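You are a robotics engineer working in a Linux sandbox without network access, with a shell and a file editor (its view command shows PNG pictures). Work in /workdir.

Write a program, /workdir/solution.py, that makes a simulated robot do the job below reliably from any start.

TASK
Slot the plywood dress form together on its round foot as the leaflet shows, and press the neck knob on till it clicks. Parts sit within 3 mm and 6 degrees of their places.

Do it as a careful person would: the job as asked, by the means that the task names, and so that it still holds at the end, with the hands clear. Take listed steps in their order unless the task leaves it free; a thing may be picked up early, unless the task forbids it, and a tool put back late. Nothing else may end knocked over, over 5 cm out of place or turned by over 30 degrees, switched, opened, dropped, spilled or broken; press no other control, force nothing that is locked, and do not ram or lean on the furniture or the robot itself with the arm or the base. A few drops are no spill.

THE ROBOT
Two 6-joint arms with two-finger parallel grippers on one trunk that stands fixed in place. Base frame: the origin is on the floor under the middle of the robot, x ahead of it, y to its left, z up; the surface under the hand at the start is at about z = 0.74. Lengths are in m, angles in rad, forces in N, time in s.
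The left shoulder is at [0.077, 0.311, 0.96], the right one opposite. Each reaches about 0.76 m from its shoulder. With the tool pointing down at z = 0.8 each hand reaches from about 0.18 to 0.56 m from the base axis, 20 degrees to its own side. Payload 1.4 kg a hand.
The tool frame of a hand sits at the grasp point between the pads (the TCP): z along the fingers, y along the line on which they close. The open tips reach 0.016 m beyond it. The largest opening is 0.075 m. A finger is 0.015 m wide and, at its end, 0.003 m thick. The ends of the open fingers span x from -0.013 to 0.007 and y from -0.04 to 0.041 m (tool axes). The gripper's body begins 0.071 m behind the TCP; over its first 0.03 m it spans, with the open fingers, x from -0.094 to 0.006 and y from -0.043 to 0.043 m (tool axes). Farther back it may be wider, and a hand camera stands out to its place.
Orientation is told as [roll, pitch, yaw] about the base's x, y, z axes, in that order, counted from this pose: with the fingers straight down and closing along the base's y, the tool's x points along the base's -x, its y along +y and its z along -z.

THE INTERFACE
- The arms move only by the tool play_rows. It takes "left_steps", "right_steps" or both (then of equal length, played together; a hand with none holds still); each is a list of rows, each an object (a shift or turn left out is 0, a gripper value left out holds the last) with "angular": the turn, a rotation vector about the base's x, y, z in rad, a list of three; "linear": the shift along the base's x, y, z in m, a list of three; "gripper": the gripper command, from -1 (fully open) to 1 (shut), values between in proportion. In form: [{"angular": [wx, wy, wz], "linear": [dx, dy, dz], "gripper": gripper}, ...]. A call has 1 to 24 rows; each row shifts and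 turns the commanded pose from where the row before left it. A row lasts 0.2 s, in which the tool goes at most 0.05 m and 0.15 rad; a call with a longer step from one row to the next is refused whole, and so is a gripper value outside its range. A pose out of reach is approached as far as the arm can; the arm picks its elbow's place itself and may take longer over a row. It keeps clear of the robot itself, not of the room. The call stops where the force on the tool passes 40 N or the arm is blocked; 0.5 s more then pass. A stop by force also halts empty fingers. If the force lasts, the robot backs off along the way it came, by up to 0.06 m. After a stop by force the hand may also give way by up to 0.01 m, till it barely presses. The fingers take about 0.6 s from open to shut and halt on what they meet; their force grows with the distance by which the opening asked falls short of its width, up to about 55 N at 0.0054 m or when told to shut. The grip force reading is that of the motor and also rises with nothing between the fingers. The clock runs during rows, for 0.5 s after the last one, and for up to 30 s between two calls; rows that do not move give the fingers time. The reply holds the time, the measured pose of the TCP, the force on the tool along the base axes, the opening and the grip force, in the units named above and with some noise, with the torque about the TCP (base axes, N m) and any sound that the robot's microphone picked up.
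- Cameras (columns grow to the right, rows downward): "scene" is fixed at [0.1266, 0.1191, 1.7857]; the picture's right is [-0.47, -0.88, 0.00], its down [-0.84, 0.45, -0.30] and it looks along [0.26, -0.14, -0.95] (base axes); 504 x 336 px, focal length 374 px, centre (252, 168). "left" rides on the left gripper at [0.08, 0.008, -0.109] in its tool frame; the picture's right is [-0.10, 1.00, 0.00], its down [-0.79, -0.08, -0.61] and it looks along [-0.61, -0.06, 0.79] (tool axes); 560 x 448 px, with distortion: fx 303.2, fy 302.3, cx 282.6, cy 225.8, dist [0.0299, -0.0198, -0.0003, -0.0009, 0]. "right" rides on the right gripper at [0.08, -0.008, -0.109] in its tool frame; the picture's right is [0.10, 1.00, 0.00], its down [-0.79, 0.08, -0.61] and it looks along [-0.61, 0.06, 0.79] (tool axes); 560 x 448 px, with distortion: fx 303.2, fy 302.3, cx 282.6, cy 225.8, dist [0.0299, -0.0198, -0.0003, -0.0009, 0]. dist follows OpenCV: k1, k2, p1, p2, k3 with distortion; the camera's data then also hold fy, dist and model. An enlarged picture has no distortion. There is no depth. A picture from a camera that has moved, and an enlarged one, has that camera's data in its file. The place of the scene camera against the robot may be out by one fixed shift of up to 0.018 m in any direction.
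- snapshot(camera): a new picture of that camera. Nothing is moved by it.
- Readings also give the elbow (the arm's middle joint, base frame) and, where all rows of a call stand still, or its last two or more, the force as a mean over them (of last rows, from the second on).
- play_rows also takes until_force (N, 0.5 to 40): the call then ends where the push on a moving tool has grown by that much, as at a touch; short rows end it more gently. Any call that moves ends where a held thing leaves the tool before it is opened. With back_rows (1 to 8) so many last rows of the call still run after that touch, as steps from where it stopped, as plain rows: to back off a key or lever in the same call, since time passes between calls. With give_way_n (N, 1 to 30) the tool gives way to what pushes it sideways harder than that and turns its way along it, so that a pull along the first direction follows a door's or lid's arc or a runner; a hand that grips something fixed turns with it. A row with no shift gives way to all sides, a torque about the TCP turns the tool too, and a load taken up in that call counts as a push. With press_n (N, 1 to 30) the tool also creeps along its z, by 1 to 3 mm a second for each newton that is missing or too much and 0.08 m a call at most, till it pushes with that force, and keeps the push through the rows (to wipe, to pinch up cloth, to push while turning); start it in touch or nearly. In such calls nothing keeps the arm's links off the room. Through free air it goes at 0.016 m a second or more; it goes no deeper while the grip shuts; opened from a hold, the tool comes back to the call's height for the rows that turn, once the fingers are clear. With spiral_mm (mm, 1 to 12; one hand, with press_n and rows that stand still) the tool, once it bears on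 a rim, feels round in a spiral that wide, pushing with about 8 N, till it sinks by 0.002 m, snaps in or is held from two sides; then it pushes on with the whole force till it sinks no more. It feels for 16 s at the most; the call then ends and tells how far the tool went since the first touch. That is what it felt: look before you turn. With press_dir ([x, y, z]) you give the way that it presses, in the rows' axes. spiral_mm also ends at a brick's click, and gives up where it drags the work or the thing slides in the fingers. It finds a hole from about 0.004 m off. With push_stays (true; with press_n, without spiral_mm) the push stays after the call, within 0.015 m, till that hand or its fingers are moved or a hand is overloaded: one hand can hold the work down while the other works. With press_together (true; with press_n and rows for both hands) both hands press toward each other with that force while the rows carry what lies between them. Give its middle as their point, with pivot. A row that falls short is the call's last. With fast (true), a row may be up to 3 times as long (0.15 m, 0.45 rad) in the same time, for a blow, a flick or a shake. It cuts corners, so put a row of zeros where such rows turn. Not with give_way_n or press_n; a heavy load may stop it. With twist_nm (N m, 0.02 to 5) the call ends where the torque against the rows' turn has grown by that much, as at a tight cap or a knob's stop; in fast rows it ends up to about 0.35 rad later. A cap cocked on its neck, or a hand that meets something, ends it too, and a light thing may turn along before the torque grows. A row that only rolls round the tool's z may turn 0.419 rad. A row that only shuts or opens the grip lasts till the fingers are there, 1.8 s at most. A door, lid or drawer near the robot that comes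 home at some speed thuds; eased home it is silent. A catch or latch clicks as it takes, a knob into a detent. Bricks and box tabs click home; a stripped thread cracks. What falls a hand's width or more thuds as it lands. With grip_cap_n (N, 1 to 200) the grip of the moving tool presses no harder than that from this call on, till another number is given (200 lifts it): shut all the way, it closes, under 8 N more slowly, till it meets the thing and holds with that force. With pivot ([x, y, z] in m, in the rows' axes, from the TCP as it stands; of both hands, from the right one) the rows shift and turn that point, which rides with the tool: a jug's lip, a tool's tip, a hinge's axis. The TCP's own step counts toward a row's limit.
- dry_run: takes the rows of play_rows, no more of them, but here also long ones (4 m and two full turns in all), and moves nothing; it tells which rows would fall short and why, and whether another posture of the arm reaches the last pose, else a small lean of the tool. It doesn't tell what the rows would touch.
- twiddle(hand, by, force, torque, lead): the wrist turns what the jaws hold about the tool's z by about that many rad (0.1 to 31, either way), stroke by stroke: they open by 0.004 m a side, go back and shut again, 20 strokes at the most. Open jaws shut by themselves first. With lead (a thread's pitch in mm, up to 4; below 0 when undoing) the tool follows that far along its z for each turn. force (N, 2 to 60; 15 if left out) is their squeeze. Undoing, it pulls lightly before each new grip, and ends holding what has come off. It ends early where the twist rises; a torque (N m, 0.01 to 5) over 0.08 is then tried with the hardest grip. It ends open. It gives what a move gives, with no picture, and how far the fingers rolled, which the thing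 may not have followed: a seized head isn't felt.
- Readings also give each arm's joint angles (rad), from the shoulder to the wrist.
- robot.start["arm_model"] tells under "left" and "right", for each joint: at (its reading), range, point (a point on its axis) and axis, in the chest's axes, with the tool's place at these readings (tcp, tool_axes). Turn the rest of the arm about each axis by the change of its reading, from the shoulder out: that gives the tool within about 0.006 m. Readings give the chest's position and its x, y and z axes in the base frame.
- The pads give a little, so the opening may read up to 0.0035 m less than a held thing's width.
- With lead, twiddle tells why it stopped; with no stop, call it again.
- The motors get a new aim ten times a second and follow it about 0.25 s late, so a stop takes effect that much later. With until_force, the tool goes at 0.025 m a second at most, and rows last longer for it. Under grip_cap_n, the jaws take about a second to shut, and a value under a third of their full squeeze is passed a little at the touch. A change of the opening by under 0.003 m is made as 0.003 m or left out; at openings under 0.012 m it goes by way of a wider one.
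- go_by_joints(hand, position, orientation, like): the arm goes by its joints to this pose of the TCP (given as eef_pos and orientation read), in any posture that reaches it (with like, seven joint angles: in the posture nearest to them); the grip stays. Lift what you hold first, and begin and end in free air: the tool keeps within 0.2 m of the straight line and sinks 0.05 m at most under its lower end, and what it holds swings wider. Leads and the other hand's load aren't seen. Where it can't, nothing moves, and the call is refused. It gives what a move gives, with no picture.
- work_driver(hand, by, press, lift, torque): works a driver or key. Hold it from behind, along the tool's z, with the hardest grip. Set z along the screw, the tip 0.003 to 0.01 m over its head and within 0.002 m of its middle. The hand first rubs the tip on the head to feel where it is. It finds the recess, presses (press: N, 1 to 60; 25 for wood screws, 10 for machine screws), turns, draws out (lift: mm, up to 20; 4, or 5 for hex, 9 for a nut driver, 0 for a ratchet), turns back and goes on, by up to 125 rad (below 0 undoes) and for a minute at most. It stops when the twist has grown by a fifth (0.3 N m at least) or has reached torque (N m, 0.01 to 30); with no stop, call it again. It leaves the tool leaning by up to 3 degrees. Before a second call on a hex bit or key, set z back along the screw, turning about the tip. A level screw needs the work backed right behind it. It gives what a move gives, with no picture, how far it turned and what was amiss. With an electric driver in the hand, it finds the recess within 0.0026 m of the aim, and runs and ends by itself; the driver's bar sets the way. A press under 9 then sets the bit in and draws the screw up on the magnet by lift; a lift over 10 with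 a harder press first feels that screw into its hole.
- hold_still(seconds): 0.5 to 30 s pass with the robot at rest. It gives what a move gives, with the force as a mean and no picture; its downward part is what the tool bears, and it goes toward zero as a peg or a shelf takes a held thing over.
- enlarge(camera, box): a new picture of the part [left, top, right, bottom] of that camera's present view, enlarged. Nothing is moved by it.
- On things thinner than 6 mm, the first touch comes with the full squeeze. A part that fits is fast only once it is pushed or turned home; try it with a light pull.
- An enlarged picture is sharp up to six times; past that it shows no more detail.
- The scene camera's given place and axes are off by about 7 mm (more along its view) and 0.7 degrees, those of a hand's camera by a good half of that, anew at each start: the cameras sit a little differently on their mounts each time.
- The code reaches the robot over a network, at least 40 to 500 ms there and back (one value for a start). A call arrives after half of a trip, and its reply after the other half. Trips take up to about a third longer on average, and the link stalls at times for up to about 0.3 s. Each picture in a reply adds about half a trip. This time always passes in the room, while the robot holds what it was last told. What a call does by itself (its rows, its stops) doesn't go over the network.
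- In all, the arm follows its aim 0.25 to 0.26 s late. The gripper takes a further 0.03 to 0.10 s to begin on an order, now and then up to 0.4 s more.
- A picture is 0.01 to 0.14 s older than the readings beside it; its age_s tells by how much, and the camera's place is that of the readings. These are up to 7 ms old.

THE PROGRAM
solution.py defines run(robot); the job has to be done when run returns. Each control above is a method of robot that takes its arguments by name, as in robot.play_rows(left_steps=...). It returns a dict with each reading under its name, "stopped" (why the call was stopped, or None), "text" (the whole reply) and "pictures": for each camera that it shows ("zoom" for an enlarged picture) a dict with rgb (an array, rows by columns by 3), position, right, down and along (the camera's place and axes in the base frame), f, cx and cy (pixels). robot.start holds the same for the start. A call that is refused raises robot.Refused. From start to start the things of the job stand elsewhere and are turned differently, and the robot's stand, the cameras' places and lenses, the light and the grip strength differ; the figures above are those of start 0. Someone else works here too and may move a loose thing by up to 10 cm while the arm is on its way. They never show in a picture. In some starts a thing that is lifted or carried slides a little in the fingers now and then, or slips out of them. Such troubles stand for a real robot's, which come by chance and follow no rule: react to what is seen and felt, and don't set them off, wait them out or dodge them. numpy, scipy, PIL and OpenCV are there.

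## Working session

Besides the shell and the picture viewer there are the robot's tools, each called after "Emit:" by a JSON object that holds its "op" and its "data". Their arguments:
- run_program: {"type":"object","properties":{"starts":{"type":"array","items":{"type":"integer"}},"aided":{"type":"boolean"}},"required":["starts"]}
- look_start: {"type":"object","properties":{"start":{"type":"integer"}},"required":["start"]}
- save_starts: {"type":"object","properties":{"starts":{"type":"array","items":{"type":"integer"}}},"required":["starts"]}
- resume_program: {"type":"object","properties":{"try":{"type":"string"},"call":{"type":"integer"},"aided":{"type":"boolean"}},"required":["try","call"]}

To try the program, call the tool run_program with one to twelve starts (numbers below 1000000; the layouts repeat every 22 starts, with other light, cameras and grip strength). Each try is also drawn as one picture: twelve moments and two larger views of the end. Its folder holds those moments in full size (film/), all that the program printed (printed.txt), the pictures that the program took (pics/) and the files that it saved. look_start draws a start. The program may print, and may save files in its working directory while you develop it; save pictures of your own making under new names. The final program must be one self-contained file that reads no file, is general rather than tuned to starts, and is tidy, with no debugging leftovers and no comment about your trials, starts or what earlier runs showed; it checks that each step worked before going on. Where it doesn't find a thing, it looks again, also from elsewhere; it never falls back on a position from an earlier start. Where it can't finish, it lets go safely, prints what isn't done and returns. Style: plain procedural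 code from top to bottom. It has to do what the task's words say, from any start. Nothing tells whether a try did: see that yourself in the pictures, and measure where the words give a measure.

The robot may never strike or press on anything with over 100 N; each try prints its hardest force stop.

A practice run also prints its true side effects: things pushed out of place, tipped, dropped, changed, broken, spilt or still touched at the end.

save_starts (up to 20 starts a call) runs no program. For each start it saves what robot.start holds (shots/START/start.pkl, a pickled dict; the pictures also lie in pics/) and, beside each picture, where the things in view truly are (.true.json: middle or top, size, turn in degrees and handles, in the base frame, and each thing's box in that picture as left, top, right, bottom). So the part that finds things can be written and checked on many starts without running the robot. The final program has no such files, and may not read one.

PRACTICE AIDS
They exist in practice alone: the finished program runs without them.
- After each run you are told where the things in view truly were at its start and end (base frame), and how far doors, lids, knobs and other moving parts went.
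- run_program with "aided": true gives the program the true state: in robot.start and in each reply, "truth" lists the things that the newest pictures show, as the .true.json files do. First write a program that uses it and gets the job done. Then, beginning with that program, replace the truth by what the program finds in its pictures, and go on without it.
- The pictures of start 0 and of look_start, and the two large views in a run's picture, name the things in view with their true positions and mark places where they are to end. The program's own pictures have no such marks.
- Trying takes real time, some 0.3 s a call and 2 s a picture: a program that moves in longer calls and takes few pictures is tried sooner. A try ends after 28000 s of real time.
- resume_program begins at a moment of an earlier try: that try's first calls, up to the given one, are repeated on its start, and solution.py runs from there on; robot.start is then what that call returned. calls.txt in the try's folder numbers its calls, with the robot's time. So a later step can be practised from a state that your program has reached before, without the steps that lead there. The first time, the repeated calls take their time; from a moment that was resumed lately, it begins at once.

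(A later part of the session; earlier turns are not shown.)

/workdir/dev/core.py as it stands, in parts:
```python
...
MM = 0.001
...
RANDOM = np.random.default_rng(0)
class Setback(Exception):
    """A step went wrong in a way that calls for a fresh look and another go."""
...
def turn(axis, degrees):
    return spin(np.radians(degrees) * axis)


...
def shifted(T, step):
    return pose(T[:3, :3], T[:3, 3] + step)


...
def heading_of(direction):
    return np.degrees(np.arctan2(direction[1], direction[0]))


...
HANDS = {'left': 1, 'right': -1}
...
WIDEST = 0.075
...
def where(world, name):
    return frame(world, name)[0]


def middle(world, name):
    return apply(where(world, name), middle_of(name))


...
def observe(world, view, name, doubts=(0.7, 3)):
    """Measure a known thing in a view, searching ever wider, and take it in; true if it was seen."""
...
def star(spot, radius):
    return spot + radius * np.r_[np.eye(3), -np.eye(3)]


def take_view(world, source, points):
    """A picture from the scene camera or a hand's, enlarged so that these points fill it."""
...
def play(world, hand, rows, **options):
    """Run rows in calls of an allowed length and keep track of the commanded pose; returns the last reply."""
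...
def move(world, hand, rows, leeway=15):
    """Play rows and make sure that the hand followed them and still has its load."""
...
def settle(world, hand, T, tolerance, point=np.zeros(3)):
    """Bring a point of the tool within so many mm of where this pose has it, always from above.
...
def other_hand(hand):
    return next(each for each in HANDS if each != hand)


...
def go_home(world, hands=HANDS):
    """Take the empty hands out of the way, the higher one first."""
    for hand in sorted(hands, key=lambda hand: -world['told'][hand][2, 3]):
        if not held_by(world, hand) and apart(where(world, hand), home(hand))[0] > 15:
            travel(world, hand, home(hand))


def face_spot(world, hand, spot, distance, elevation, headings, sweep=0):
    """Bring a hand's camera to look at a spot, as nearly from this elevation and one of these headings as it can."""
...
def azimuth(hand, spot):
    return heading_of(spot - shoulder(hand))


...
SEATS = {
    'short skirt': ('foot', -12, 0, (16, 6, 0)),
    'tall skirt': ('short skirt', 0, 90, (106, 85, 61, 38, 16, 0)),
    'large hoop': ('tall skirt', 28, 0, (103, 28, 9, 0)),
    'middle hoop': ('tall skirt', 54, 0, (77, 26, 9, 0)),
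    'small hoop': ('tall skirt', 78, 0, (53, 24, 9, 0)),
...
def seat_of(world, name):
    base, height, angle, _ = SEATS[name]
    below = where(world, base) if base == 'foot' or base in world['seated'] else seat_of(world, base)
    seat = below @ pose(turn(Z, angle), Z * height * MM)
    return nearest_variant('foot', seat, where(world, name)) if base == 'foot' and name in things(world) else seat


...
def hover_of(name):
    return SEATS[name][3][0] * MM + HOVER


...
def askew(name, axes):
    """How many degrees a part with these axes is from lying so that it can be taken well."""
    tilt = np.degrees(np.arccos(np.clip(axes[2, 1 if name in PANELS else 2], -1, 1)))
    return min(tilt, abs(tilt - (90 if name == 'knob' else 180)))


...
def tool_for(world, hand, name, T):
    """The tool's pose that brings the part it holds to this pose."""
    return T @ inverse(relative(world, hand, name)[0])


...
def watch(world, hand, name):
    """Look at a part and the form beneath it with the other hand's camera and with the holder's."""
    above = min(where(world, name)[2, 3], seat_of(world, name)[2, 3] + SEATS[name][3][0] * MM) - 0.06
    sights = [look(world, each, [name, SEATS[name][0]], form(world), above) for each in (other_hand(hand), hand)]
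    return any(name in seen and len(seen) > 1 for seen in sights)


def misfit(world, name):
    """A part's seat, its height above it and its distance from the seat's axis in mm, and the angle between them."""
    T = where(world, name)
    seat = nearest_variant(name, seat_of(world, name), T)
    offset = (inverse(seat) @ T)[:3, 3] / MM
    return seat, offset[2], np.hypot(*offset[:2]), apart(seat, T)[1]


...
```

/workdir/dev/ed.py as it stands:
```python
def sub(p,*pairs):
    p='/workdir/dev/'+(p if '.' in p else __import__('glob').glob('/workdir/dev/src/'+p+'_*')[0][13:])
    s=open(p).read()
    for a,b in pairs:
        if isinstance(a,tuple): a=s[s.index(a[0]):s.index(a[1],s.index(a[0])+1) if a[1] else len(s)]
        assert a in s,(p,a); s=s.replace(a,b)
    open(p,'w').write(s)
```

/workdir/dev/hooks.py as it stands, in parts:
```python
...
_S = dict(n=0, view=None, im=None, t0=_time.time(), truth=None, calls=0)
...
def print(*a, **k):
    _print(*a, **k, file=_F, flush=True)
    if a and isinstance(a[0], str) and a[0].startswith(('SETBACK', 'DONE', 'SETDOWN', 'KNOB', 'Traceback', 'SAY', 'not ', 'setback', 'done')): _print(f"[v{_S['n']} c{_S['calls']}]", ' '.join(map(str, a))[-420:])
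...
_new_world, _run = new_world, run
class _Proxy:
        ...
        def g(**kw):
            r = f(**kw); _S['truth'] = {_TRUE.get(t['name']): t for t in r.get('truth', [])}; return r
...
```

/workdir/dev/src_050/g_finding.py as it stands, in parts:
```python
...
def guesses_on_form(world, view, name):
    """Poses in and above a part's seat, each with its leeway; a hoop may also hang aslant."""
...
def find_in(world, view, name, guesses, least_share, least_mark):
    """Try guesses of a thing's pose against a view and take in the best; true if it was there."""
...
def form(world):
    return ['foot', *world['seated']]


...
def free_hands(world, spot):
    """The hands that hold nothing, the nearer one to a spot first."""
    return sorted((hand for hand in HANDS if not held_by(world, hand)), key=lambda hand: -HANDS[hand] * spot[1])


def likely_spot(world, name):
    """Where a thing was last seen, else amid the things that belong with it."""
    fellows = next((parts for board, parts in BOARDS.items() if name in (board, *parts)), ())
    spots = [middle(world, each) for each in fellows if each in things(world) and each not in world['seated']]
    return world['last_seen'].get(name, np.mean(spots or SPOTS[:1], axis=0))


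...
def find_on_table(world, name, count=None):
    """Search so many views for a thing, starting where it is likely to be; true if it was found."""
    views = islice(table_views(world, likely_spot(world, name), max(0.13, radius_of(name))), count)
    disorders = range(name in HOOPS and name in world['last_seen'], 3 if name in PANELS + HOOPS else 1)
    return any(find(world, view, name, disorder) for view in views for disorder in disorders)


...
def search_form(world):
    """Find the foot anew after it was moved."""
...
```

View /tmp/m1.png

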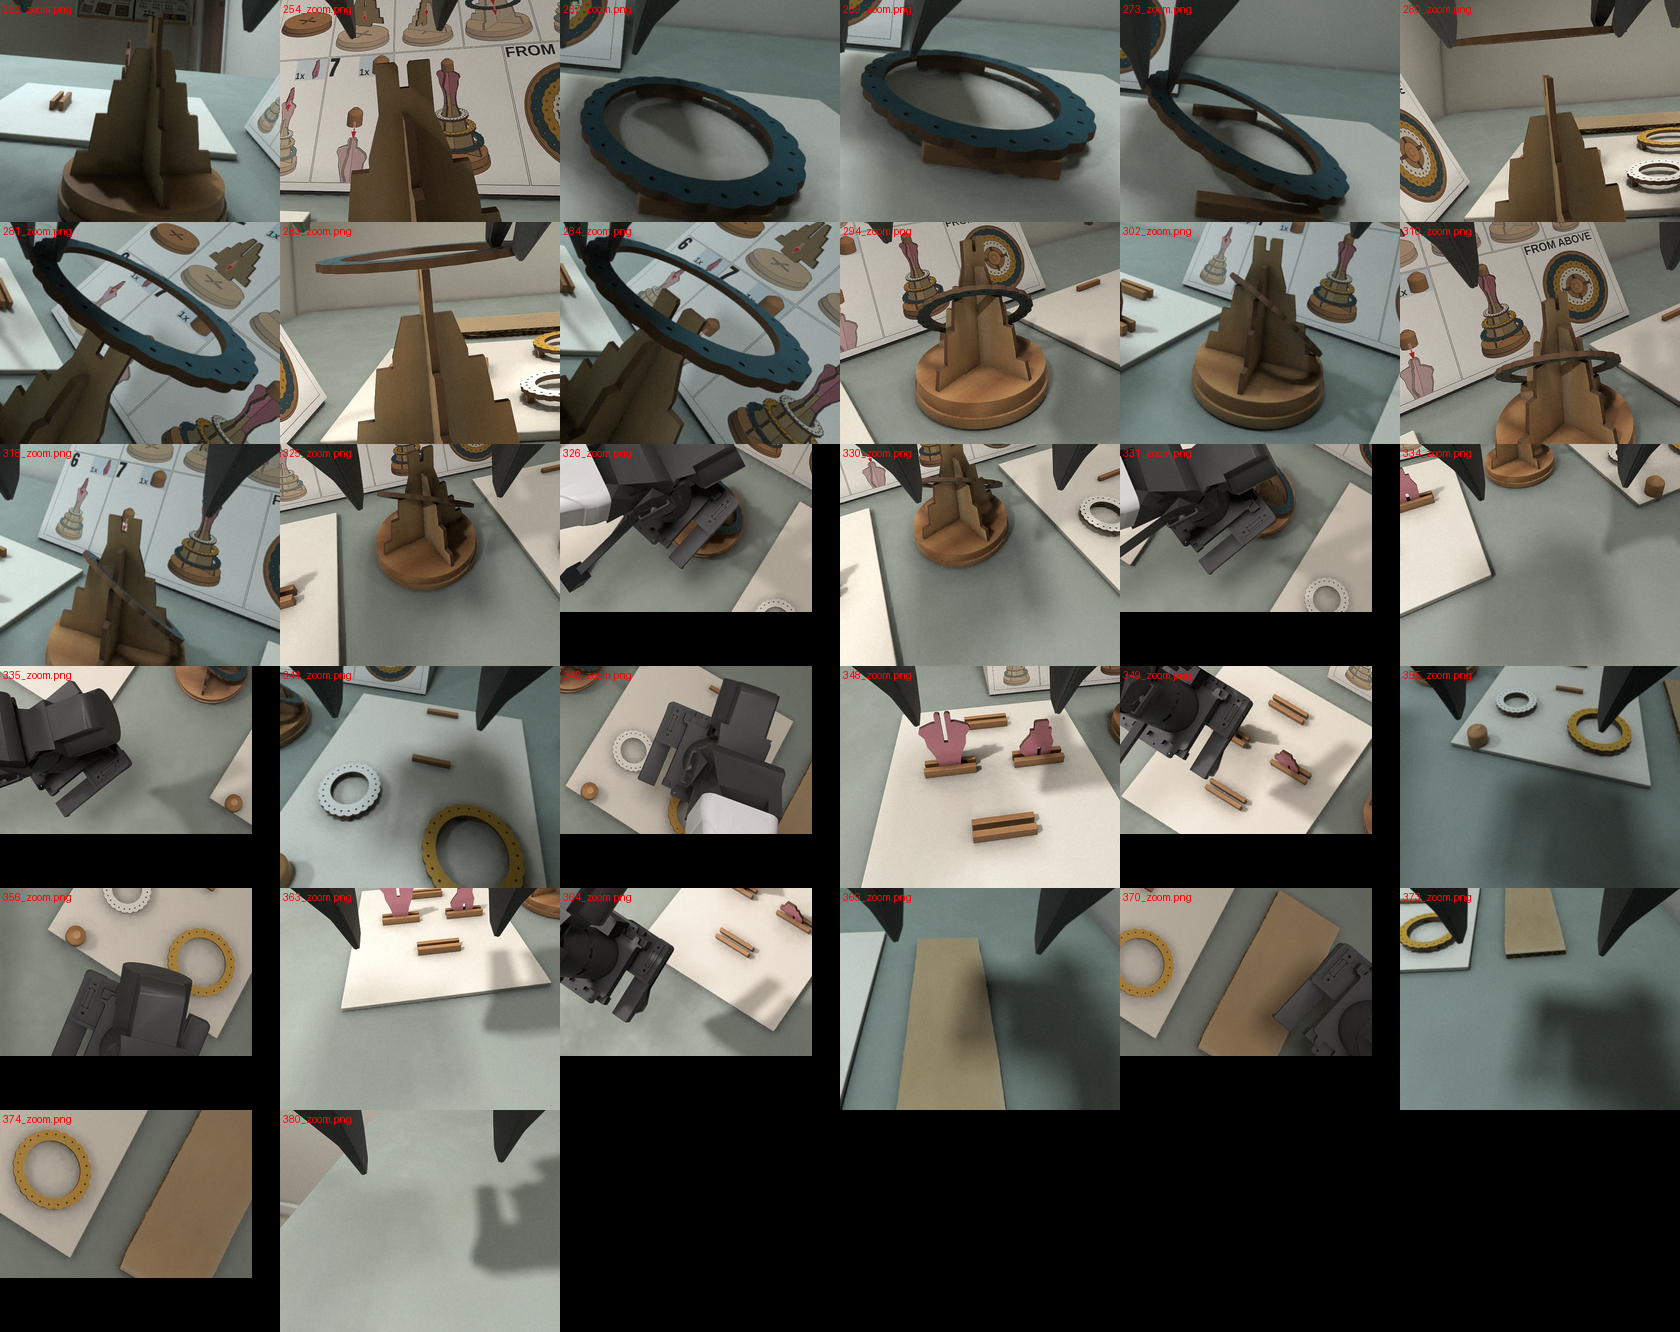

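```bash
cd /workdir; cat dev/src/f_motion.py
```

```text
# ---------------------------------------------------------------- motion

def cut_short(reply):
    return reply['stopped'] or 'out of reach' in reply['text']


def play(world, hand, rows, **options):
    """Run rows in calls of an allowed length and keep track of the commanded pose; returns the last reply."""
    for k in range(0, len(rows), 24):
        reply = world['robot'].play_rows(**{hand + '_steps': rows[k:k + 24]}, **options)
        world['reply'] = {**world['reply'], **reply}
        for each in HANDS:
            note_tool(world, each, read_pose(world['reply'], each))
        if cut_short(reply):
            break
    aim = world['aim'][hand]
    for row in rows:
        aim = pose(spin(row.get('angular', 0 * X)) @ aim[:3, :3], aim[:3, 3] + row.get('linear', 0))
    world['aim'][hand] = world['told'][hand] if cut_short(reply) else aim
    return reply


def row_between(A, B, share=1):
    rotation = Rotation.from_matrix(B[:3, :3] @ A[:3, :3].T).as_rotvec()
    return {'linear': ((B - A)[:3, 3] * share).tolist(), 'angular': (rotation * share).tolist()}


def rows_between(A, B, step):
    distance, angle = apart(A, B)
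    count = int(max(distance * MM / step, np.radians(angle) / min(4 * step, 0.14))) + 1
    return [row_between(A, B, 1 / count)] * count


def follow(poses, step):
    return [row for A, B in zip(poses, poses[1:]) for row in rows_between(A, B, step)]


def set_fingers(world, hand, opening):
    """Ask for an opening and return the one reached."""
    order = float(np.clip(1 - 2 * opening / WIDEST, -1, 1))
    return play(world, hand, [{'gripper': order}])[hand + '_opening']


def shut_gently(world, hand):
    """Shut the fingers with growing force and return the opening reached."""
    for force in (4, 8, 12, 200):
        play(world, hand, [{'gripper': 1}] + [{}] * 4, grip_cap_n=force)
    return world['reply'][hand + '_opening']


def lag(world, hand):
    """How many mm the tool is short of its command; the soft arm presses with a newton for every four."""
    return apart(world['told'][hand], world['aim'][hand])[0]


def slacken(world, hand):
    """Take the command back to where the tool is, so that it presses on nothing."""
    play(world, hand, rows_between(world['aim'][hand], world['told'][hand], 0.01))
    world['aim'][hand] = world['told'][hand]


def move(world, hand, rows, leeway=15):
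    """Play rows and make sure that the hand followed them and still has its load."""
    stopped, name = cut_short(play(world, hand, rows)), held_by(world, hand)
    if name and world['reply'][hand + '_opening'] < MM:
        forget(world, name)
        raise Setback(f'the {name} slipped out of the fingers')
    if stopped or lag(world, hand) > leeway:
        slacken(world, hand)
        raise Setback(f'the {hand} hand was held up')


def aim_for(world, hand, T):
    """The reading at which the tool truly has this pose."""
    return arm_chain(hand, joints_for(world, hand, T)[0])[2]


def nudge(world, hand, T, step=0.007, leeway=15):
    """Move the tool straight to a true pose."""
    move(world, hand, rows_between(world['told'][hand], aim_for(world, hand, T), step), leeway)


def settle(world, hand, T, tolerance, point=np.zeros(3)):
    """Bring a point of the tool within so many mm of where this pose has it, always from above.

    Friction holds each joint short of its aim, but by the same amount after every descent.
    """
    for gain in (1, 1, 0.8, 0.8, 0.6, 0.6):
        told, aim = world['told'][hand], aim_for(world, hand, T)
        error = (apply(aim, point) - apply(told, point)) * [1, 1, 0.3] / MM
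        if np.linalg.norm(error) < tolerance and apart(told, aim)[1] < 0.2 + tolerance:
            break
        leaning = max(0, (told - world['aim'][hand])[2, 3] - 0.005)
        aim = shifted(told @ from_twist(gain * to_twist(inverse(told) @ aim)), Z * leaning)
        over = shifted(aim, Z * 0.01)
        move(world, hand, rows_between(told, over, 0.008) + rows_between(over, aim, 0.003))


def rise(world, hand, height):
    nudge(world, hand, shifted(where(world, hand), Z * height))


def other_hand(hand):
    return next(each for each in HANDS if each != hand)


def surroundings(world, hand, ignore=(), sweep=0):
    """What a hand has to keep clear of: the things as solids, and as balls the other arm, sinking by the sweep."""
    other = other_hand(hand)
    solids = [(inverse(where(world, name)), solid, middle(world, name), radius_of(name)) for name in things(world)
              if name not in ignore and world['parent'][name] != hand
              for solid in SHAPES[name]['solids'] + world['stands'].get(name, [])]
    joints = arm_chain(other, arm_joints(other, world['told'][other])[0])[0]
    arm = np.c_[np.r_[np.linspace(joints[2], joints[3], 6), joints[4:5]], np.full(7, 0.045)]
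    balls = gripper_balls(world['reply'][other + '_opening'])
    balls = np.r_[thinned(balls, 50), BALLS]
    balls = np.r_[arm, np.c_[apply(where(world, other), balls[:, :3]), balls[:, 3] + 0.015]]
    return solids, np.concatenate([balls - [0, 0, depth, 0] for depth in np.arange(0, sweep + 0.02, 0.03)])


def clearance(around, balls, T):
    """How far balls that ride with the tool at this pose stay from the table and all around."""
    solids, other_arm = around
    points, radii = apply(T, balls[:, :3]), balls[:, 3]
    gap = (points[:, 2] - radii).min() - TABLE
    for into, solid, centre, radius in solids:
        near = np.linalg.norm(points - centre, axis=1) - radii - radius < gap
        if near.any():
            gap = min(gap, (solid_distance(solid, apply(into, points[near])) - radii[near]).min())
    few = np.r_[0:len(points):17, np.nonzero(radii > 0.02)[0]]
    between = np.linalg.norm(points[few, None] - other_arm[:, :3], axis=2) - radii[few, None] - other_arm[:, 3]
    return min(gap, between.min())


def hand_balls(world, hand):
    """The hand as it is now, with what it holds."""
    balls, name = gripper_balls(world['reply'][hand + '_opening']), held_by(world, hand)
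    if not name:
        return balls
    load = apply(relative(world, hand, name)[0], thinned(SHAPES[name]['edges'], 200)[:, :3])
    return np.r_[balls, np.c_[load, np.zeros(len(load))]]


def home(hand):
    return pose(tool_axes(0, 20), (0.29, 0.42 * HANDS[hand], 0.99))


def route(world, hand, stops):
    """The joint readings along each leg of a way through these poses; no legs if one of them is out of reach."""
    corners = [joints_for(world, hand, T) for T in stops]
    if any(margin < 0.002 and apart(T, stops[0])[0] > 1 for T, (_, margin) in zip(stops, corners)):
        return []
    return [np.linspace(a, b, 2 * int(np.abs((b - a) * [0.55, 0.5, 0.45, 0.3, 0.2, 0.13]).max() / 0.024) + 3)
            for (a, _), (b, _) in zip(corners, corners[1:]) if np.any(a != b)]


def tool_poses(world, hand, readings):
    return [world['told'][hand]] + [arm_chain(hand, joints)[2] for joints in readings]


def raised(T, height):
    return shifted(T, Z * max(0, height - T[2, 3]))


def detours(hand, start, goal):
    """Stops to try between two poses: across at the height of the higher one, at others, by way of home, at random."""
    level = min(max(start[2, 3], goal[2, 3]), 0.99) * (np.linalg.norm((goal - start)[:2, 3]) > 0.03)
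    for between in ([], [home(hand)]):
        for height in sorted([level, 0, *np.arange(0.85, 1.1, 0.04)], key=lambda height: abs(height - level - 0.005)):
            yield [raised(start, height), *between, raised(goal, height)]
    for _ in range(80):
        up, down = (raised(T, RANDOM.uniform(0.75, 1)) for T in (start, goal))
        out, back = (shifted(T, RANDOM.normal(0.2 * (home(hand) - T)[:3, 3], (0.06, 0.06, 0.02))) for T in (up, down))
        yield [up, out, back, down]


def clear_ways(world, hand, goal):
    """Ways to a pose that gain room as they leave its ends: first the roomy ones, then the tight ones."""
    start, around, balls = where(world, hand), surroundings(world, hand), hand_balls(world, hand)
    ends, tight = [(T[:3, 3], clearance(around, balls, T)) for T in (start, goal)], []
    for stops in detours(hand, start, goal):
        legs, least = route(world, hand, [start, *stops, goal]), 1
        for T in (true_tool(world, hand, joints) for leg in legs for joints in leg[1:]):
            scant, ample = (min([most] + [gap - less + slope * np.linalg.norm(T[:3, 3] - end) for end, gap in ends])
                            for most, less, slope in ((0.012, 0.003, 0.1), (0.025, 0.001, 0.2)))
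            least = min(least, (clearance(around, balls, T) - scant) / (ample - scant))
            if least < 0:
                break
        if legs and least >= 1:
            yield legs
        elif legs and least >= 0:
            tight.append((least, legs))
    yield from (legs for _, legs in sorted(tight, key=lambda entry: -entry[0]))


def arms_meet(world, hand, legs, sweep):
    """Whether the robot would meet itself on these legs, or at their end while the other hand sinks by the sweep."""
    other = other_hand(hand)
    way = tool_poses(world, hand, [joints for leg in legs for joints in thinned(leg, 18 // len(legs) + 1)[1:]])
    way.append(shifted(way[-1], unit((world['told'][other] - way[-1])[:3, 3]) * 0.015 * (sweep > 0)))
    own = [row_between(A, B) for A, B in zip(way, way[1:])]
    sinking = [{'linear': [0, 0, step]} for step in [0.012] + [-(sweep + 0.015) / 4] * 4 if sweep]
    rows = {hand + '_steps': own + [{}] * len(sinking), other + '_steps': [{}] * len(own) + sinking}
    return 'would meet' in world['robot'].dry_run(**rows)['text']


def free_way(world, hand, goal, sweep=0):
    for legs in islice(clear_ways(world, hand, goal), 3 if sweep else 8):
        if not arms_meet(world, hand, legs, sweep):
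            return tool_poses(world, hand, [joints for leg in legs for joints in leg[2::2]])
    return None


def travel(world, hand, goal):
    way = free_way(world, hand, goal)
    if way is None:
        raise Setback(f'the {hand} hand has no free way')
    move(world, hand, follow(way, 0.035))
    settle(world, hand, goal, 4)


def go_home(world, hands=HANDS):
    """Take the empty hands out of the way, the higher one first."""
    for hand in sorted(hands, key=lambda hand: -world['told'][hand][2, 3]):
        if not held_by(world, hand) and apart(where(world, hand), home(hand))[0] > 15:
            travel(world, hand, home(hand))


def face_spot(world, hand, spot, distance, elevation, headings, sweep=0):
    """Bring a hand's camera to look at a spot, as nearly from this elevation and one of these headings as it can."""
    around, balls = surroundings(world, hand, sweep=sweep), hand_balls(world, hand)
    options = [(min(abs(wrapped(heading - wish)) for wish in headings) / 25 + abs(up - elevation) / 20 + farther / 0.04,
                heading, up, distance + farther)
               for heading in range(-110, 111, 10) for up in range(10, 71, 10) for farther in (0, 0.04, 0.1, 0.18)]
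    if world['reply'][hand + '_opening'] < WIDEST - 0.003 and not held_by(world, hand):
        set_fingers(world, hand, WIDEST)
    for _, heading, up, away in sorted(options):
        axes = tool_axes(heading, 67 - up)
        T = pose(axes, spot - away * turn(Z, heading) @ turn(Y, up) @ X - axes @ world['mount'][hand][:3, 3])
        if joints_for(world, hand, T)[1] > 0.012 and clearance(around, balls, T) > 0.025:
            way = free_way(world, hand, T, sweep)
            if way:
                return move(world, hand, follow(way, 0.035))
    raise Setback(f'the {hand} camera cannot be brought to look')


def azimuth(hand, spot):
    return heading_of(spot - shoulder(hand))
```

```bash
cd /workdir; cat dev/src/h_grips.py; cat dev/t16.py; cat dev/t10.py; cat dev/build.sh
```

```text
# ---------------------------------------------------------------- seats and grips

# In the leaflet's order: what each part sits on, how high and turned how far, and the heights above
# that seat at which it is lined up anew because another pair of edges is about to meet.
SEATS = {
    'short skirt': ('foot', -12, 0, (16, 6, 0)),
    'tall skirt': ('short skirt', 0, 90, (106, 85, 61, 38, 16, 0)),
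    'large hoop': ('tall skirt', 28, 0, (103, 28, 9, 0)),
    'middle hoop': ('tall skirt', 54, 0, (77, 26, 9, 0)),
    'small hoop': ('tall skirt', 78, 0, (53, 24, 9, 0)),
    'wide bodice': ('tall skirt', 102, 90, (28, 16, 0)),
    'narrow bodice': ('wide bodice', 24, 90, (68, 44, 28, 0)),
    'knob': ('wide bodice', 76, 0, (16, 2)),
}
# The point between the pads as its distance from the part's axis and its height, and the width there.
HOLDS = {'short skirt': (0, 68, 58), 'tall skirt': (0, 117, 26), 'wide bodice': (0, 86.5, 16),
         'narrow bodice': (0, 63, 16), 'large hoop': (47.8, 3, 12), 'middle hoop': (36.8, 3, 12),
         'small hoop': (0, 3, 64), 'knob': (0, 11, 26)}
# The heights from which on a panel's edges run parallel, with a margin: there it is held when it lies flat.
LEDGES = {'short skirt': 78.7, 'tall skirt': 110, 'wide bodice': 78.7, 'narrow bodice': 54}
# Further heights and widths at which a panel can be taken out of an awkward place.
SPARE_HOLDS = {'short skirt': ((3, 44), (89, 38)), 'tall skirt': ((3, 44), (66, 58)),
               'wide bodice': ((8, 25), (51, 43)), 'narrow bodice': ((5, 27), (48, 24))}
HOVER = 0.010
PITCHES = range(-100, 101, 5)


def symmetry(name):
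    """The least turn about its own axis that leaves a part as good as it was."""
    return 180 if name in PANELS else 90 if name == 'foot' else 0.01


def variants(name, T):
    step = max(symmetry(name), 10)
    return [T @ pose(turn(Z, angle)) for angle in np.arange(0, 360, step)]


def nearest_variant(name, T, near):
    """The pose T turned about its axis, as far as the part's symmetry allows, toward another."""
    R = T[:3, :3].T @ near[:3, :3]
    angle = np.degrees(np.arctan2(R[1, 0] - R[0, 1], R[0, 0] + R[1, 1]))
    return T @ pose(turn(Z, angle - wrapped(angle, symmetry(name))))


def seat_of(world, name):
    base, height, angle, _ = SEATS[name]
    below = where(world, base) if base == 'foot' or base in world['seated'] else seat_of(world, base)
    seat = below @ pose(turn(Z, angle), Z * height * MM)
    return nearest_variant('foot', seat, where(world, name)) if base == 'foot' and name in things(world) else seat


def seats_for(world, name):
    return variants('foot' if SEATS[name][0] == 'foot' else name, seat_of(world, name))


def hover_of(name):
    return SEATS[name][3][0] * MM + HOVER


def open_for(width):
    return min(WIDEST, (width + 22) * MM)


def grip_at(point, axes):
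    return pose(axes, point - axes @ PAD)


def tips_lead(pitch):
    """How many mm toward a flat panel's foot the part of the fingertips reaches that dips down beside its edge."""
    corners = finger_corners(FINGER[:2], 1, 0)[[4, 0, 2, 6]]
    outline = (np.linspace(corners[:-1], corners[1:], 40).reshape(-1, 3) - PAD) @ tool_axes(90, pitch).T / MM
    depths = np.sign(pitch) * outline[:, 1]
    return np.clip(-outline[depths > depths.max() - 3.5, 2].min(), 3, 11)


def grips(name, pitches, flat=False):
    """Poses of the tool in a part's frame, by pitch and side; the fingers close across the part's axis.

    Fingers that point toward a panel's top take it lower, so that their tips do not pass its end.
    """
    radius, height, _ = HOLDS[name]
    heights = [LEDGES[name] + tips_lead(pitch) if flat else height - max(abs(pitch) - 90, 0) / 5.5 * (name in PANELS)
               for pitch in pitches]
    return {(pitch, side): grip_at((X * side + Z * level) * MM, tool_axes(90, pitch))
            for pitch, level in zip(pitches, heights) for side in {radius, -radius}}


def spare_grips(name):
    """For each width, grips that only serve to move a panel: across it at other heights, and on its faces."""
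    slants = [(pitch, side) for pitch in range(-180, 180, 10) for side in (1, -1)]
    points, found = SHAPES[name]['edges'][:, :3] - middle_of(name), {4: {}}
    for height, width in SPARE_HOLDS[name]:
        found[width] = {(pitch, side): grip_at(Z * height * MM, tool_axes(90 * side, pitch)) for pitch, side in slants}
    for pitch, side in slants:
        axes = tool_axes(90 + 90 * side, pitch)
        entry = (points @ axes[:, 2])[np.abs(points @ axes[:, 0]) < 0.006].min()
        found[4][pitch, side] = grip_at(middle_of(name) + axes[:, 2] * (entry + 0.009), axes)
    return found


def off_the_floor(name, T, G, balls):
    """The tool's pose for a grip on a part, raised till the fingertips just reach the floor or pass over a rail."""
    floor = apply(T, SHAPES[name]['edges'][:, :3])[:, 2].min()
    depth = floor - apply(T @ G, balls[balls[:, 2] > 0, :3])[:, 2].min()
    if floor < TABLE + 0.012:
        return shifted(T @ G, Z * np.clip(depth, 0, 7 * MM))
    return shifted(T @ G, Z * np.clip(depth + 3 * MM, 0, 10 * MM) * (name in PANELS))


def closing_balls(name, width):
    """The open hand as balls; for a panel, which may lie among others, with the tips' way till they meet it."""
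    balls = [gripper_balls(opening) for opening in np.linspace(open_for(width), width * MM, 1 + 2 * (name in PANELS))]
    return np.concatenate([balls[0], *(each[each[:, 2] > -0.01] for each in balls[1:])])


def holding_balls(name):
    return gripper_balls((HOLDS[name][2] + 2) * MM)


def ease(world, hand, around, balls, T, lift):
    """From 0 to 1, how well a hand can be at this pose and on the way straight up from it."""
    margin = min(joints_for(world, hand, shifted(T, Z * height))[1] for height in (0, lift))
    if margin < 0.004:
        return 0
    gap = min(clearance(around, balls, shifted(T, Z * height)) for height in (0.005, 0.015, 0.03, lift))
    reach, room = np.tanh(margin / 0.02), np.tanh(max(gap, 0) / 0.004)
    return 0.8 * min(reach, room) + 0.2 * reach * room


def trust(world, hand, name, tool):
    """From 0 to 1: the less, the oftener a grip like this one has missed the part."""
    offsets = [apart(tool, T) for *who, T in world['misses'] if who == [hand, name]]
    return 0.35 ** sum(distance < 35 and angle < 14 for distance, angle in offsets)


def ways_to_hold(world, name, poses, choice, balls, lift, hands=HANDS):
    """For each hand and grip, the easiest way of holding the part at one of these poses: its ease and the tool's pose.

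    The fingers must pass between the blocks under a hoop.
    """
    ways = {}
    on_blocks = name in HOOPS and name not in world['last_seen'] and abs(poses[0][2, 3] - TABLE - 0.017) < 0.005
    blocks = wrapped(heading_of(where(world, 'hoop board')[:3, 0]), 90) if 'hoop board' in things(world) else 0
    for hand in hands:
        around = surroundings(world, hand, [name])
        for key, G in choice.items():
            tools = [off_the_floor(name, T, G, balls) for T in poses
                     if (T @ G)[2, 2] < 0.3 and abs((T @ G)[2, 1]) < 0.5 and arm_joints(hand, T @ G)[1] > -0.01]
            tools = [T for T in tools if not on_blocks or abs(wrapped(heading_of(T[:3, 1]) - 90 - blocks, 180)) < 12]
            marks = [ease(world, hand, around, balls, T, lift) * (1 - abs(T[2, 1])) * trust(world, hand, name, T)
                     for T in tools]
            if max(marks, default=0) > 0.1:
                ways[hand, key] = max(marks), tools[np.argmax(marks)]
    return ways


def lies_flat(name, T):
    return name in PANELS and askew(name, T) < 20


def ways_to_take(world, name, pitches, T=None):
    poses = variants(name, where(world, name) if T is None else T)
    choice = grips(name, pitches, lies_flat(name, poses[0]))
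    return ways_to_hold(world, name, poses, choice, closing_balls(name, HOLDS[name][2]), 0.04)


def ways_to_move(world, name, T):
    """By width, hand and grip, all ways of picking up a part that lies at this pose, the spare grips marked down."""
    found = {(HOLDS[name][2], *way): each for way, each in ways_to_take(world, name, range(-145, 146, 5), T).items()}
    for width, choice in spare_grips(name).items() if name in PANELS else ():
        ways = ways_to_hold(world, name, [T], choice, closing_balls(name, width), 0.04)
        found.update({(width, *way): (mark - 0.4, tool) for way, (mark, tool) in ways.items()})
    return found


def ways_to_seat(world, name, seats, pitches, hands=HANDS):
    return ways_to_hold(world, name, seats, grips(name, pitches), holding_balls(name), hover_of(name), hands)


def best_way(taking, seating, whim=0):
    """The way of taking a part that serves best at its seat too, and a mark from 0 to 1 for it."""
    marks = {way: (0.9 * min(taking[way][0], seating[way][0]) + 0.1 * max(taking[way][0], seating[way][0]))
             / (1 + abs(way[1][0] - 42) / 80) for way in taking if way in seating}
    way = max(marks, key=lambda way: marks[way] + whim * RANDOM.random(), default=None)
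    return way, marks.get(way, 0)


def whim(world):
    """How much chance has a say in a choice: the more, the oftener the present part has gone wrong."""
    return min(0.1 * world['setbacks'].count(len(world['seated'])), 0.4)


def built_up_to(world, name):
    """A copy of the world in which all parts before this one sit in their seats."""
    built = dict(world, local=dict(world['local']), parent=dict(world['parent']), seated=list(world['seated']))
    for each in list(SEATS)[len(world['seated']):list(SEATS).index(name)]:
        base, height, angle, _ = SEATS[each]
        built['local'][each], built['parent'][each] = pose(turn(Z, angle), Z * height * MM), base
        built['seated'].append(each)
    return built


def prospect(world, name, T, seating):
    """From 0 to 1, how well a part that lies at this pose can be taken and seated."""
    crowding = np.clip(np.linalg.norm((T - where(world, 'foot'))[:2, 3]) / 0.05 - 2, 0.2, 1)
    return crowding * best_way(ways_to_take(world, name, {key[0] for _, key in seating}, T), seating)[1]


def askew(name, axes):
    """How many degrees a part with these axes is from lying so that it can be taken well."""
    tilt = np.degrees(np.arccos(np.clip(axes[2, 1 if name in PANELS else 2], -1, 1)))
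    return min(tilt, abs(tilt - (90 if name == 'knob' else 180)))


def lying(name, axes, spot):
    """The pose of a part with these axes that lies on a spot."""
    return pose(axes, spot - axes @ middle_of(name) * [1, 1, 0] - Z * (SHAPES[name]['edges'][:, :3] @ axes[2]).min())



# fault injection: drops and shifted beliefs
import re as _re
_move, _bring, _lower, _lift_clear, _fetch, _fit, _press = move, bring, lower, lift_clear, fetch, fit, press_knob
def _drop(world, hand):
    name = held_by(world, hand); _S['faults'].pop(0)
    print('SAY DROP', name, middle(world, name) * 1000)
    play(world, hand, [{'gripper': float(np.clip(1 - 2 * (world['reply'][hand + '_opening'] + 0.012) / WIDEST, -1, 1))}, {}, {}])
    play(world, hand, [{'gripper': 1}])
def _due(name, phase):
    return _S['faults'] and _S['faults'][0][:2] == (name, phase)
def move(world, hand, rows, leeway=15):
    if _due(held_by(world, hand), _S.get('phase')) and len(rows) > 3:
        k = max(1, int(len(rows) * _S['faults'][0][2]))
        play(world, hand, rows[:k]); _drop(world, hand); rows = [{}]
    return _move(world, hand, rows, leeway)
def _phased(f, phase):
    def g(*a):
        _S['phase'] = phase
        try: return f(*a)
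        finally: _S['phase'] = None
    return g
bring, lift_clear, lower = _phased(bring, 'carry'), _phased(lift_clear, 'lift'), _phased(lower, 'lower')
def _shift(world, name, phase):
    if _due(name, phase):
        _, _, thing, dx, dy, a = _S['faults'].pop(0); T = where(world, thing)
        world['local'][thing] = shifted(swivel(T[:3, 3], a) @ T, np.array([dx, dy, 0])); print('SAY SHIFT', thing, dx, dy, a)
def fetch(world, name):
    _shift(world, name, 'fetch'); return _fetch(world, name)
def fit(world, hand, name):
    _shift(world, name, 'fit'); return _fit(world, hand, name)
def press_knob(world):
    _shift(world, 'knob', 'press'); return _press(world)
def _test(robot):
    k = int(_re.search(r'start(\d+)', _os.getcwd()).group(1)); g = np.random.default_rng(k); names = list(SEATS)
    picks = sorted(g.choice(8, 2, replace=False, p=np.array([3, 3, 1, 1, 1, 2, 2, 1]) / 14))
    _S['faults'] = [(names[i], 'carry', round(float(min(1, g.uniform(0.05, 1.15))), 2)) for i in picks]; print('SAY', _S['faults'])
    _run(robot)

# fault injection: drops and shifted beliefs
import re as _re
_move, _bring, _lower, _lift_clear, _fetch, _fit, _press = move, bring, lower, lift_clear, fetch, fit, press_knob
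def _drop(world, hand):
    name = held_by(world, hand); _S['faults'].pop(0)
    print('SAY DROP', name, middle(world, name) * 1000)
    play(world, hand, [{'gripper': float(np.clip(1 - 2 * (world['reply'][hand + '_opening'] + 0.012) / WIDEST, -1, 1))}, {}, {}])
    play(world, hand, [{'gripper': 1}])
def _due(name, phase):
    return _S['faults'] and _S['faults'][0][:2] == (name, phase)
def move(world, hand, rows, leeway=15):
    if _due(held_by(world, hand), _S.get('phase')) and len(rows) > 3:
        k = max(1, int(len(rows) * _S['faults'][0][2]))
        play(world, hand, rows[:k]); _drop(world, hand); rows = [{}]
    return _move(world, hand, rows, leeway)
def _phased(f, phase):
    def g(*a):
        _S['phase'] = phase
        try: return f(*a)
        finally: _S['phase'] = None
    return g
bring, lift_clear, lower = _phased(bring, 'carry'), _phased(lift_clear, 'lift'), _phased(lower, 'lower')
def _shift(world, name, phase):
    if _due(name, phase):
        _, _, thing, dx, dy, a = _S['faults'].pop(0); T = where(world, thing)
        world['local'][thing] = shifted(swivel(T[:3, 3], a) @ T, np.array([dx, dy, 0])); print('SAY SHIFT', thing, dx, dy, a)
def fetch(world, name):
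    _shift(world, name, 'fetch'); return _fetch(world, name)
def fit(world, hand, name):
    _shift(world, name, 'fit'); return _fit(world, hand, name)
def press_knob(world):
    _shift(world, 'knob', 'press'); return _press(world)
def _test(robot):
    _S['faults'] = list(_PLAN[int(_re.search(r'start(\d+)', _os.getcwd()).group(1))]); print('SAY', _S['faults'])
    _run(robot)
_PLAN = {
 80015: [('short skirt', 'lift', 0.8), ('narrow bodice', 'carry', 0.5)],
 80019: [('tall skirt', 'carry', 0.85), ('middle hoop', 'carry', 0.9)],
 80020: [('short skirt', 'carry', 0.55), ('narrow bodice', 'carry', 0.85)],
 80024: [('short skirt', 'carry', 0.1), ('wide bodice', 'carry', 0.75)],
 80026: [('short skirt', 'carry', 0.7), ('large hoop', 'carry', 0.8), ('narrow bodice', 'carry', 0.7)],
 80027: [('short skirt', 'carry', 0.45), ('small hoop', 'carry', 0.8), ('wide bodice', 'carry', 0.5)],
 80028: [('tall skirt', 'carry', 0.7), ('middle hoop', 'carry', 0.82), ('narrow bodice', 'carry', 0.9)],
 80029: [('tall skirt', 'carry', 0.2), ('large hoop', 'carry', 0.92), ('wide bodice', 'carry', 0.82)],
 80030: [('short skirt', 'carry', 0.2), ('large hoop', 'carry', 0.6), ('knob', 'carry', 0.8)],
 80031: [('tall skirt', 'carry', 0.45), ('middle hoop', 'carry', 0.7), ('narrow bodice', 'carry', 0.35)],
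 80032: [('short skirt', 'carry', 0.62), ('small hoop', 'carry', 0.72), ('wide bodice', 'carry', 0.35)],
 80033: [('large hoop', 'carry', 0.73), ('middle hoop', 'carry', 0.5), ('narrow bodice', 'carry', 0.6), ('knob', 'carry', 0.55)],
}
#!/bin/bash
# build.sh [test file | final]
cd /workdir/dev
cat src/*.py > core.py
if [ "$1" = final ]; then cp core.py ../solution.py; else cat core.py hooks.py $1 > ../solution.py; fi
python3 -c "import ast;ast.parse(open('/workdir/solution.py').read())"
```

```bash
cd /workdir/dev; export PYTHONPATH=$PYTHONPATH:/workdir/dev; cat ed.py; python3 - <<'EOF'
from ed import sub
sub('g', (("def search(world, name):", "def search_form(world):"), '''def form_views(world, spot):
    """Views of a spot over the form with every camera, never twice from the same standpoint."""
    for aside, elevation in ((0, 30), (0, 70), (40, 50), (-40, 50)):
        for hand in free_hands(world, spot):
            go_home(world, [other_hand(hand)])
            heading = azimuth(hand, spot) + aside * HANDS[hand] + RANDOM.normal(0, 8)
            face_spot(world, hand, spot, 0.3, elevation, [heading])
            yield take_view(world, hand, star(spot, 0.1))
    go_home(world)
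    yield take_view(world, 'scene', star(spot, 0.1))


def find_on_form(world, name, count=None):
    """Search so many views for a part that has fallen onto the form; true if it was found."""
    for view in islice(form_views(world, seat_of(world, name)[:3, 3] + Z * hover_of(name) / 2), count):
        for each in form(world):
            observe(world, view, each)
        if find_in(world, view, name, guesses_on_form(world, view, name), 0.35, 0.7):
            return True
    return False


def search(world, name):
    """Look for a lost thing, first briefly where it is likely to be and then everywhere."""
    by_form = name in SEATS and np.linalg.norm((likely_spot(world, name) - middle(world, 'foot'))[:2]) < 0.08
    for on_form, on_table in ((4 * by_form, 4), (9 * (name in SEATS), None)):
        if on_form and find_on_form(world, name, on_form) or find_on_table(world, name, on_table):
            return
    raise Setback(f'the {name} cannot be found')


'''))
EOF
grep -n "def search" -A12 src/g_finding.py | head -50; ./build.sh
```

```text
def sub(p,*pairs):
    p='/workdir/dev/'+(p if '.' in p else __import__('glob').glob('/workdir/dev/src/'+p+'_*')[0][13:])
    s=open(p).read()
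    for a,b in pairs:
        if isinstance(a,tuple): a=s[s.index(a[0]):s.index(a[1],s.index(a[0])+1) if a[1] else len(s)]
        assert a in s,(p,a); s=s.replace(a,b)
    open(p,'w').write(s)
237:def search(world, name):
238-    """Look for a lost thing, first briefly where it is likely to be and then everywhere."""
239-    by_form = name in SEATS and np.linalg.norm((likely_spot(world, name) - middle(world, 'foot'))[:2]) < 0.08
240-    for on_form, on_table in ((4 * by_form, 4), (9 * (name in SEATS), None)):
241-        if on_form and find_on_form(world, name, on_form) or find_on_table(world, name, on_table):
242-            return
243-    raise Setback(f'the {name} cannot be found')
244-
245-
246:def search_form(world):
247-    """Find the foot anew after it was moved."""
248-    stood = where(world, 'foot')
249-    world['last_seen']['foot'] = stood[:3, 3]
250-    if not world['seated']:
251-        return search(world, 'foot')
252-    for hand in free_hands(world, stood[:3, 3]):
253-        spot = stood[:3, 3] + Z * 0.05
254-        go_home(world, [other_hand(hand)])
255-        face_spot(world, hand, spot, 0.42, 45, [azimuth(hand, spot)])
256-        if find_form(world, take_view(world, hand, star(spot, 0.18)), stood):
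257-            return
258-    raise Setback('the form cannot be found')
```

```bash
cd /workdir/dev; export PYTHONPATH=$PYTHONPATH:/workdir/dev; python3 - <<'EOF'
from ed import sub
sub('g', (("def search(world, name):", "def search_form(world):"), '''def search(world, name):
    """Look for a lost thing, first briefly where it is likely to be and then everywhere."""
    due = name in SEATS and SEATS[name][0] in form(world)
    by_form = due and np.linalg.norm((likely_spot(world, name) - middle(world, 'foot'))[:2]) < 0.08
    if not (by_form and find_on_form(world, name, 4) or find_on_table(world, name, 4)
            or due and find_on_form(world, name) or find_on_table(world, name)):
        raise Setback(f'the {name} cannot be found')


'''))
EOF
cat > t17.py <<'EOF'

# fault injection: hoops let fall over the form, off its axis and tilted
import re as _re
_lower1 = lower
def lower(world, hand, name):
    if _S['left'].get(name):
        _S['left'][name] -= 1; g = _S['g']; world['setbacks'].clear()
        watch(world, hand, name)
        seat = misfit(world, name)[0]; a = g.uniform(0, 360); r = g.uniform(4, {'large hoop': 24, 'middle hoop': 16, 'small hoop': 9}[name]) * MM
        T = shifted(seat, Z * (hover_of(name) + g.uniform(0, 0.008)) + turn(Z, a) @ X * r)
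        settle(world, hand, tool_for(world, hand, name, T), 2)
        print('SAY DROP', name, 'dir', round(a), 'r', round(r / MM))
        play(world, hand, [{'gripper': float(np.clip(1 - 2 * (world['reply'][hand + '_opening'] + 0.006) / WIDEST, -1, 1))}, {}, {}, {}])
        play(world, hand, [{'gripper': 1}])
        move(world, hand, [{}])
    return _lower1(world, hand, name)
_search1 = search
def search(world, name):
    n = _S['n']; _search1(world, name); T = where(world, name)
    print('SAY found', name, 'after', _S['n'] - n, 'views', (middle(world, name) - middle(world, 'foot')) * 1000, 'tilt', round(askew(name, T)), 'toward', round(heading_of(T[:3, 2] * np.sign(T[2, 2]))))
def _test(robot):
    k = int(_re.search(r'start(\d+)', _os.getcwd()).group(1)); _S['g'] = np.random.default_rng(k)
    _S['left'] = {'large hoop': 2, 'middle hoop': 2, 'small hoop': 1} if k != 91010 else {}
    _run(robot)
EOF
./build.sh t17.py
```

```text
(no output)
```

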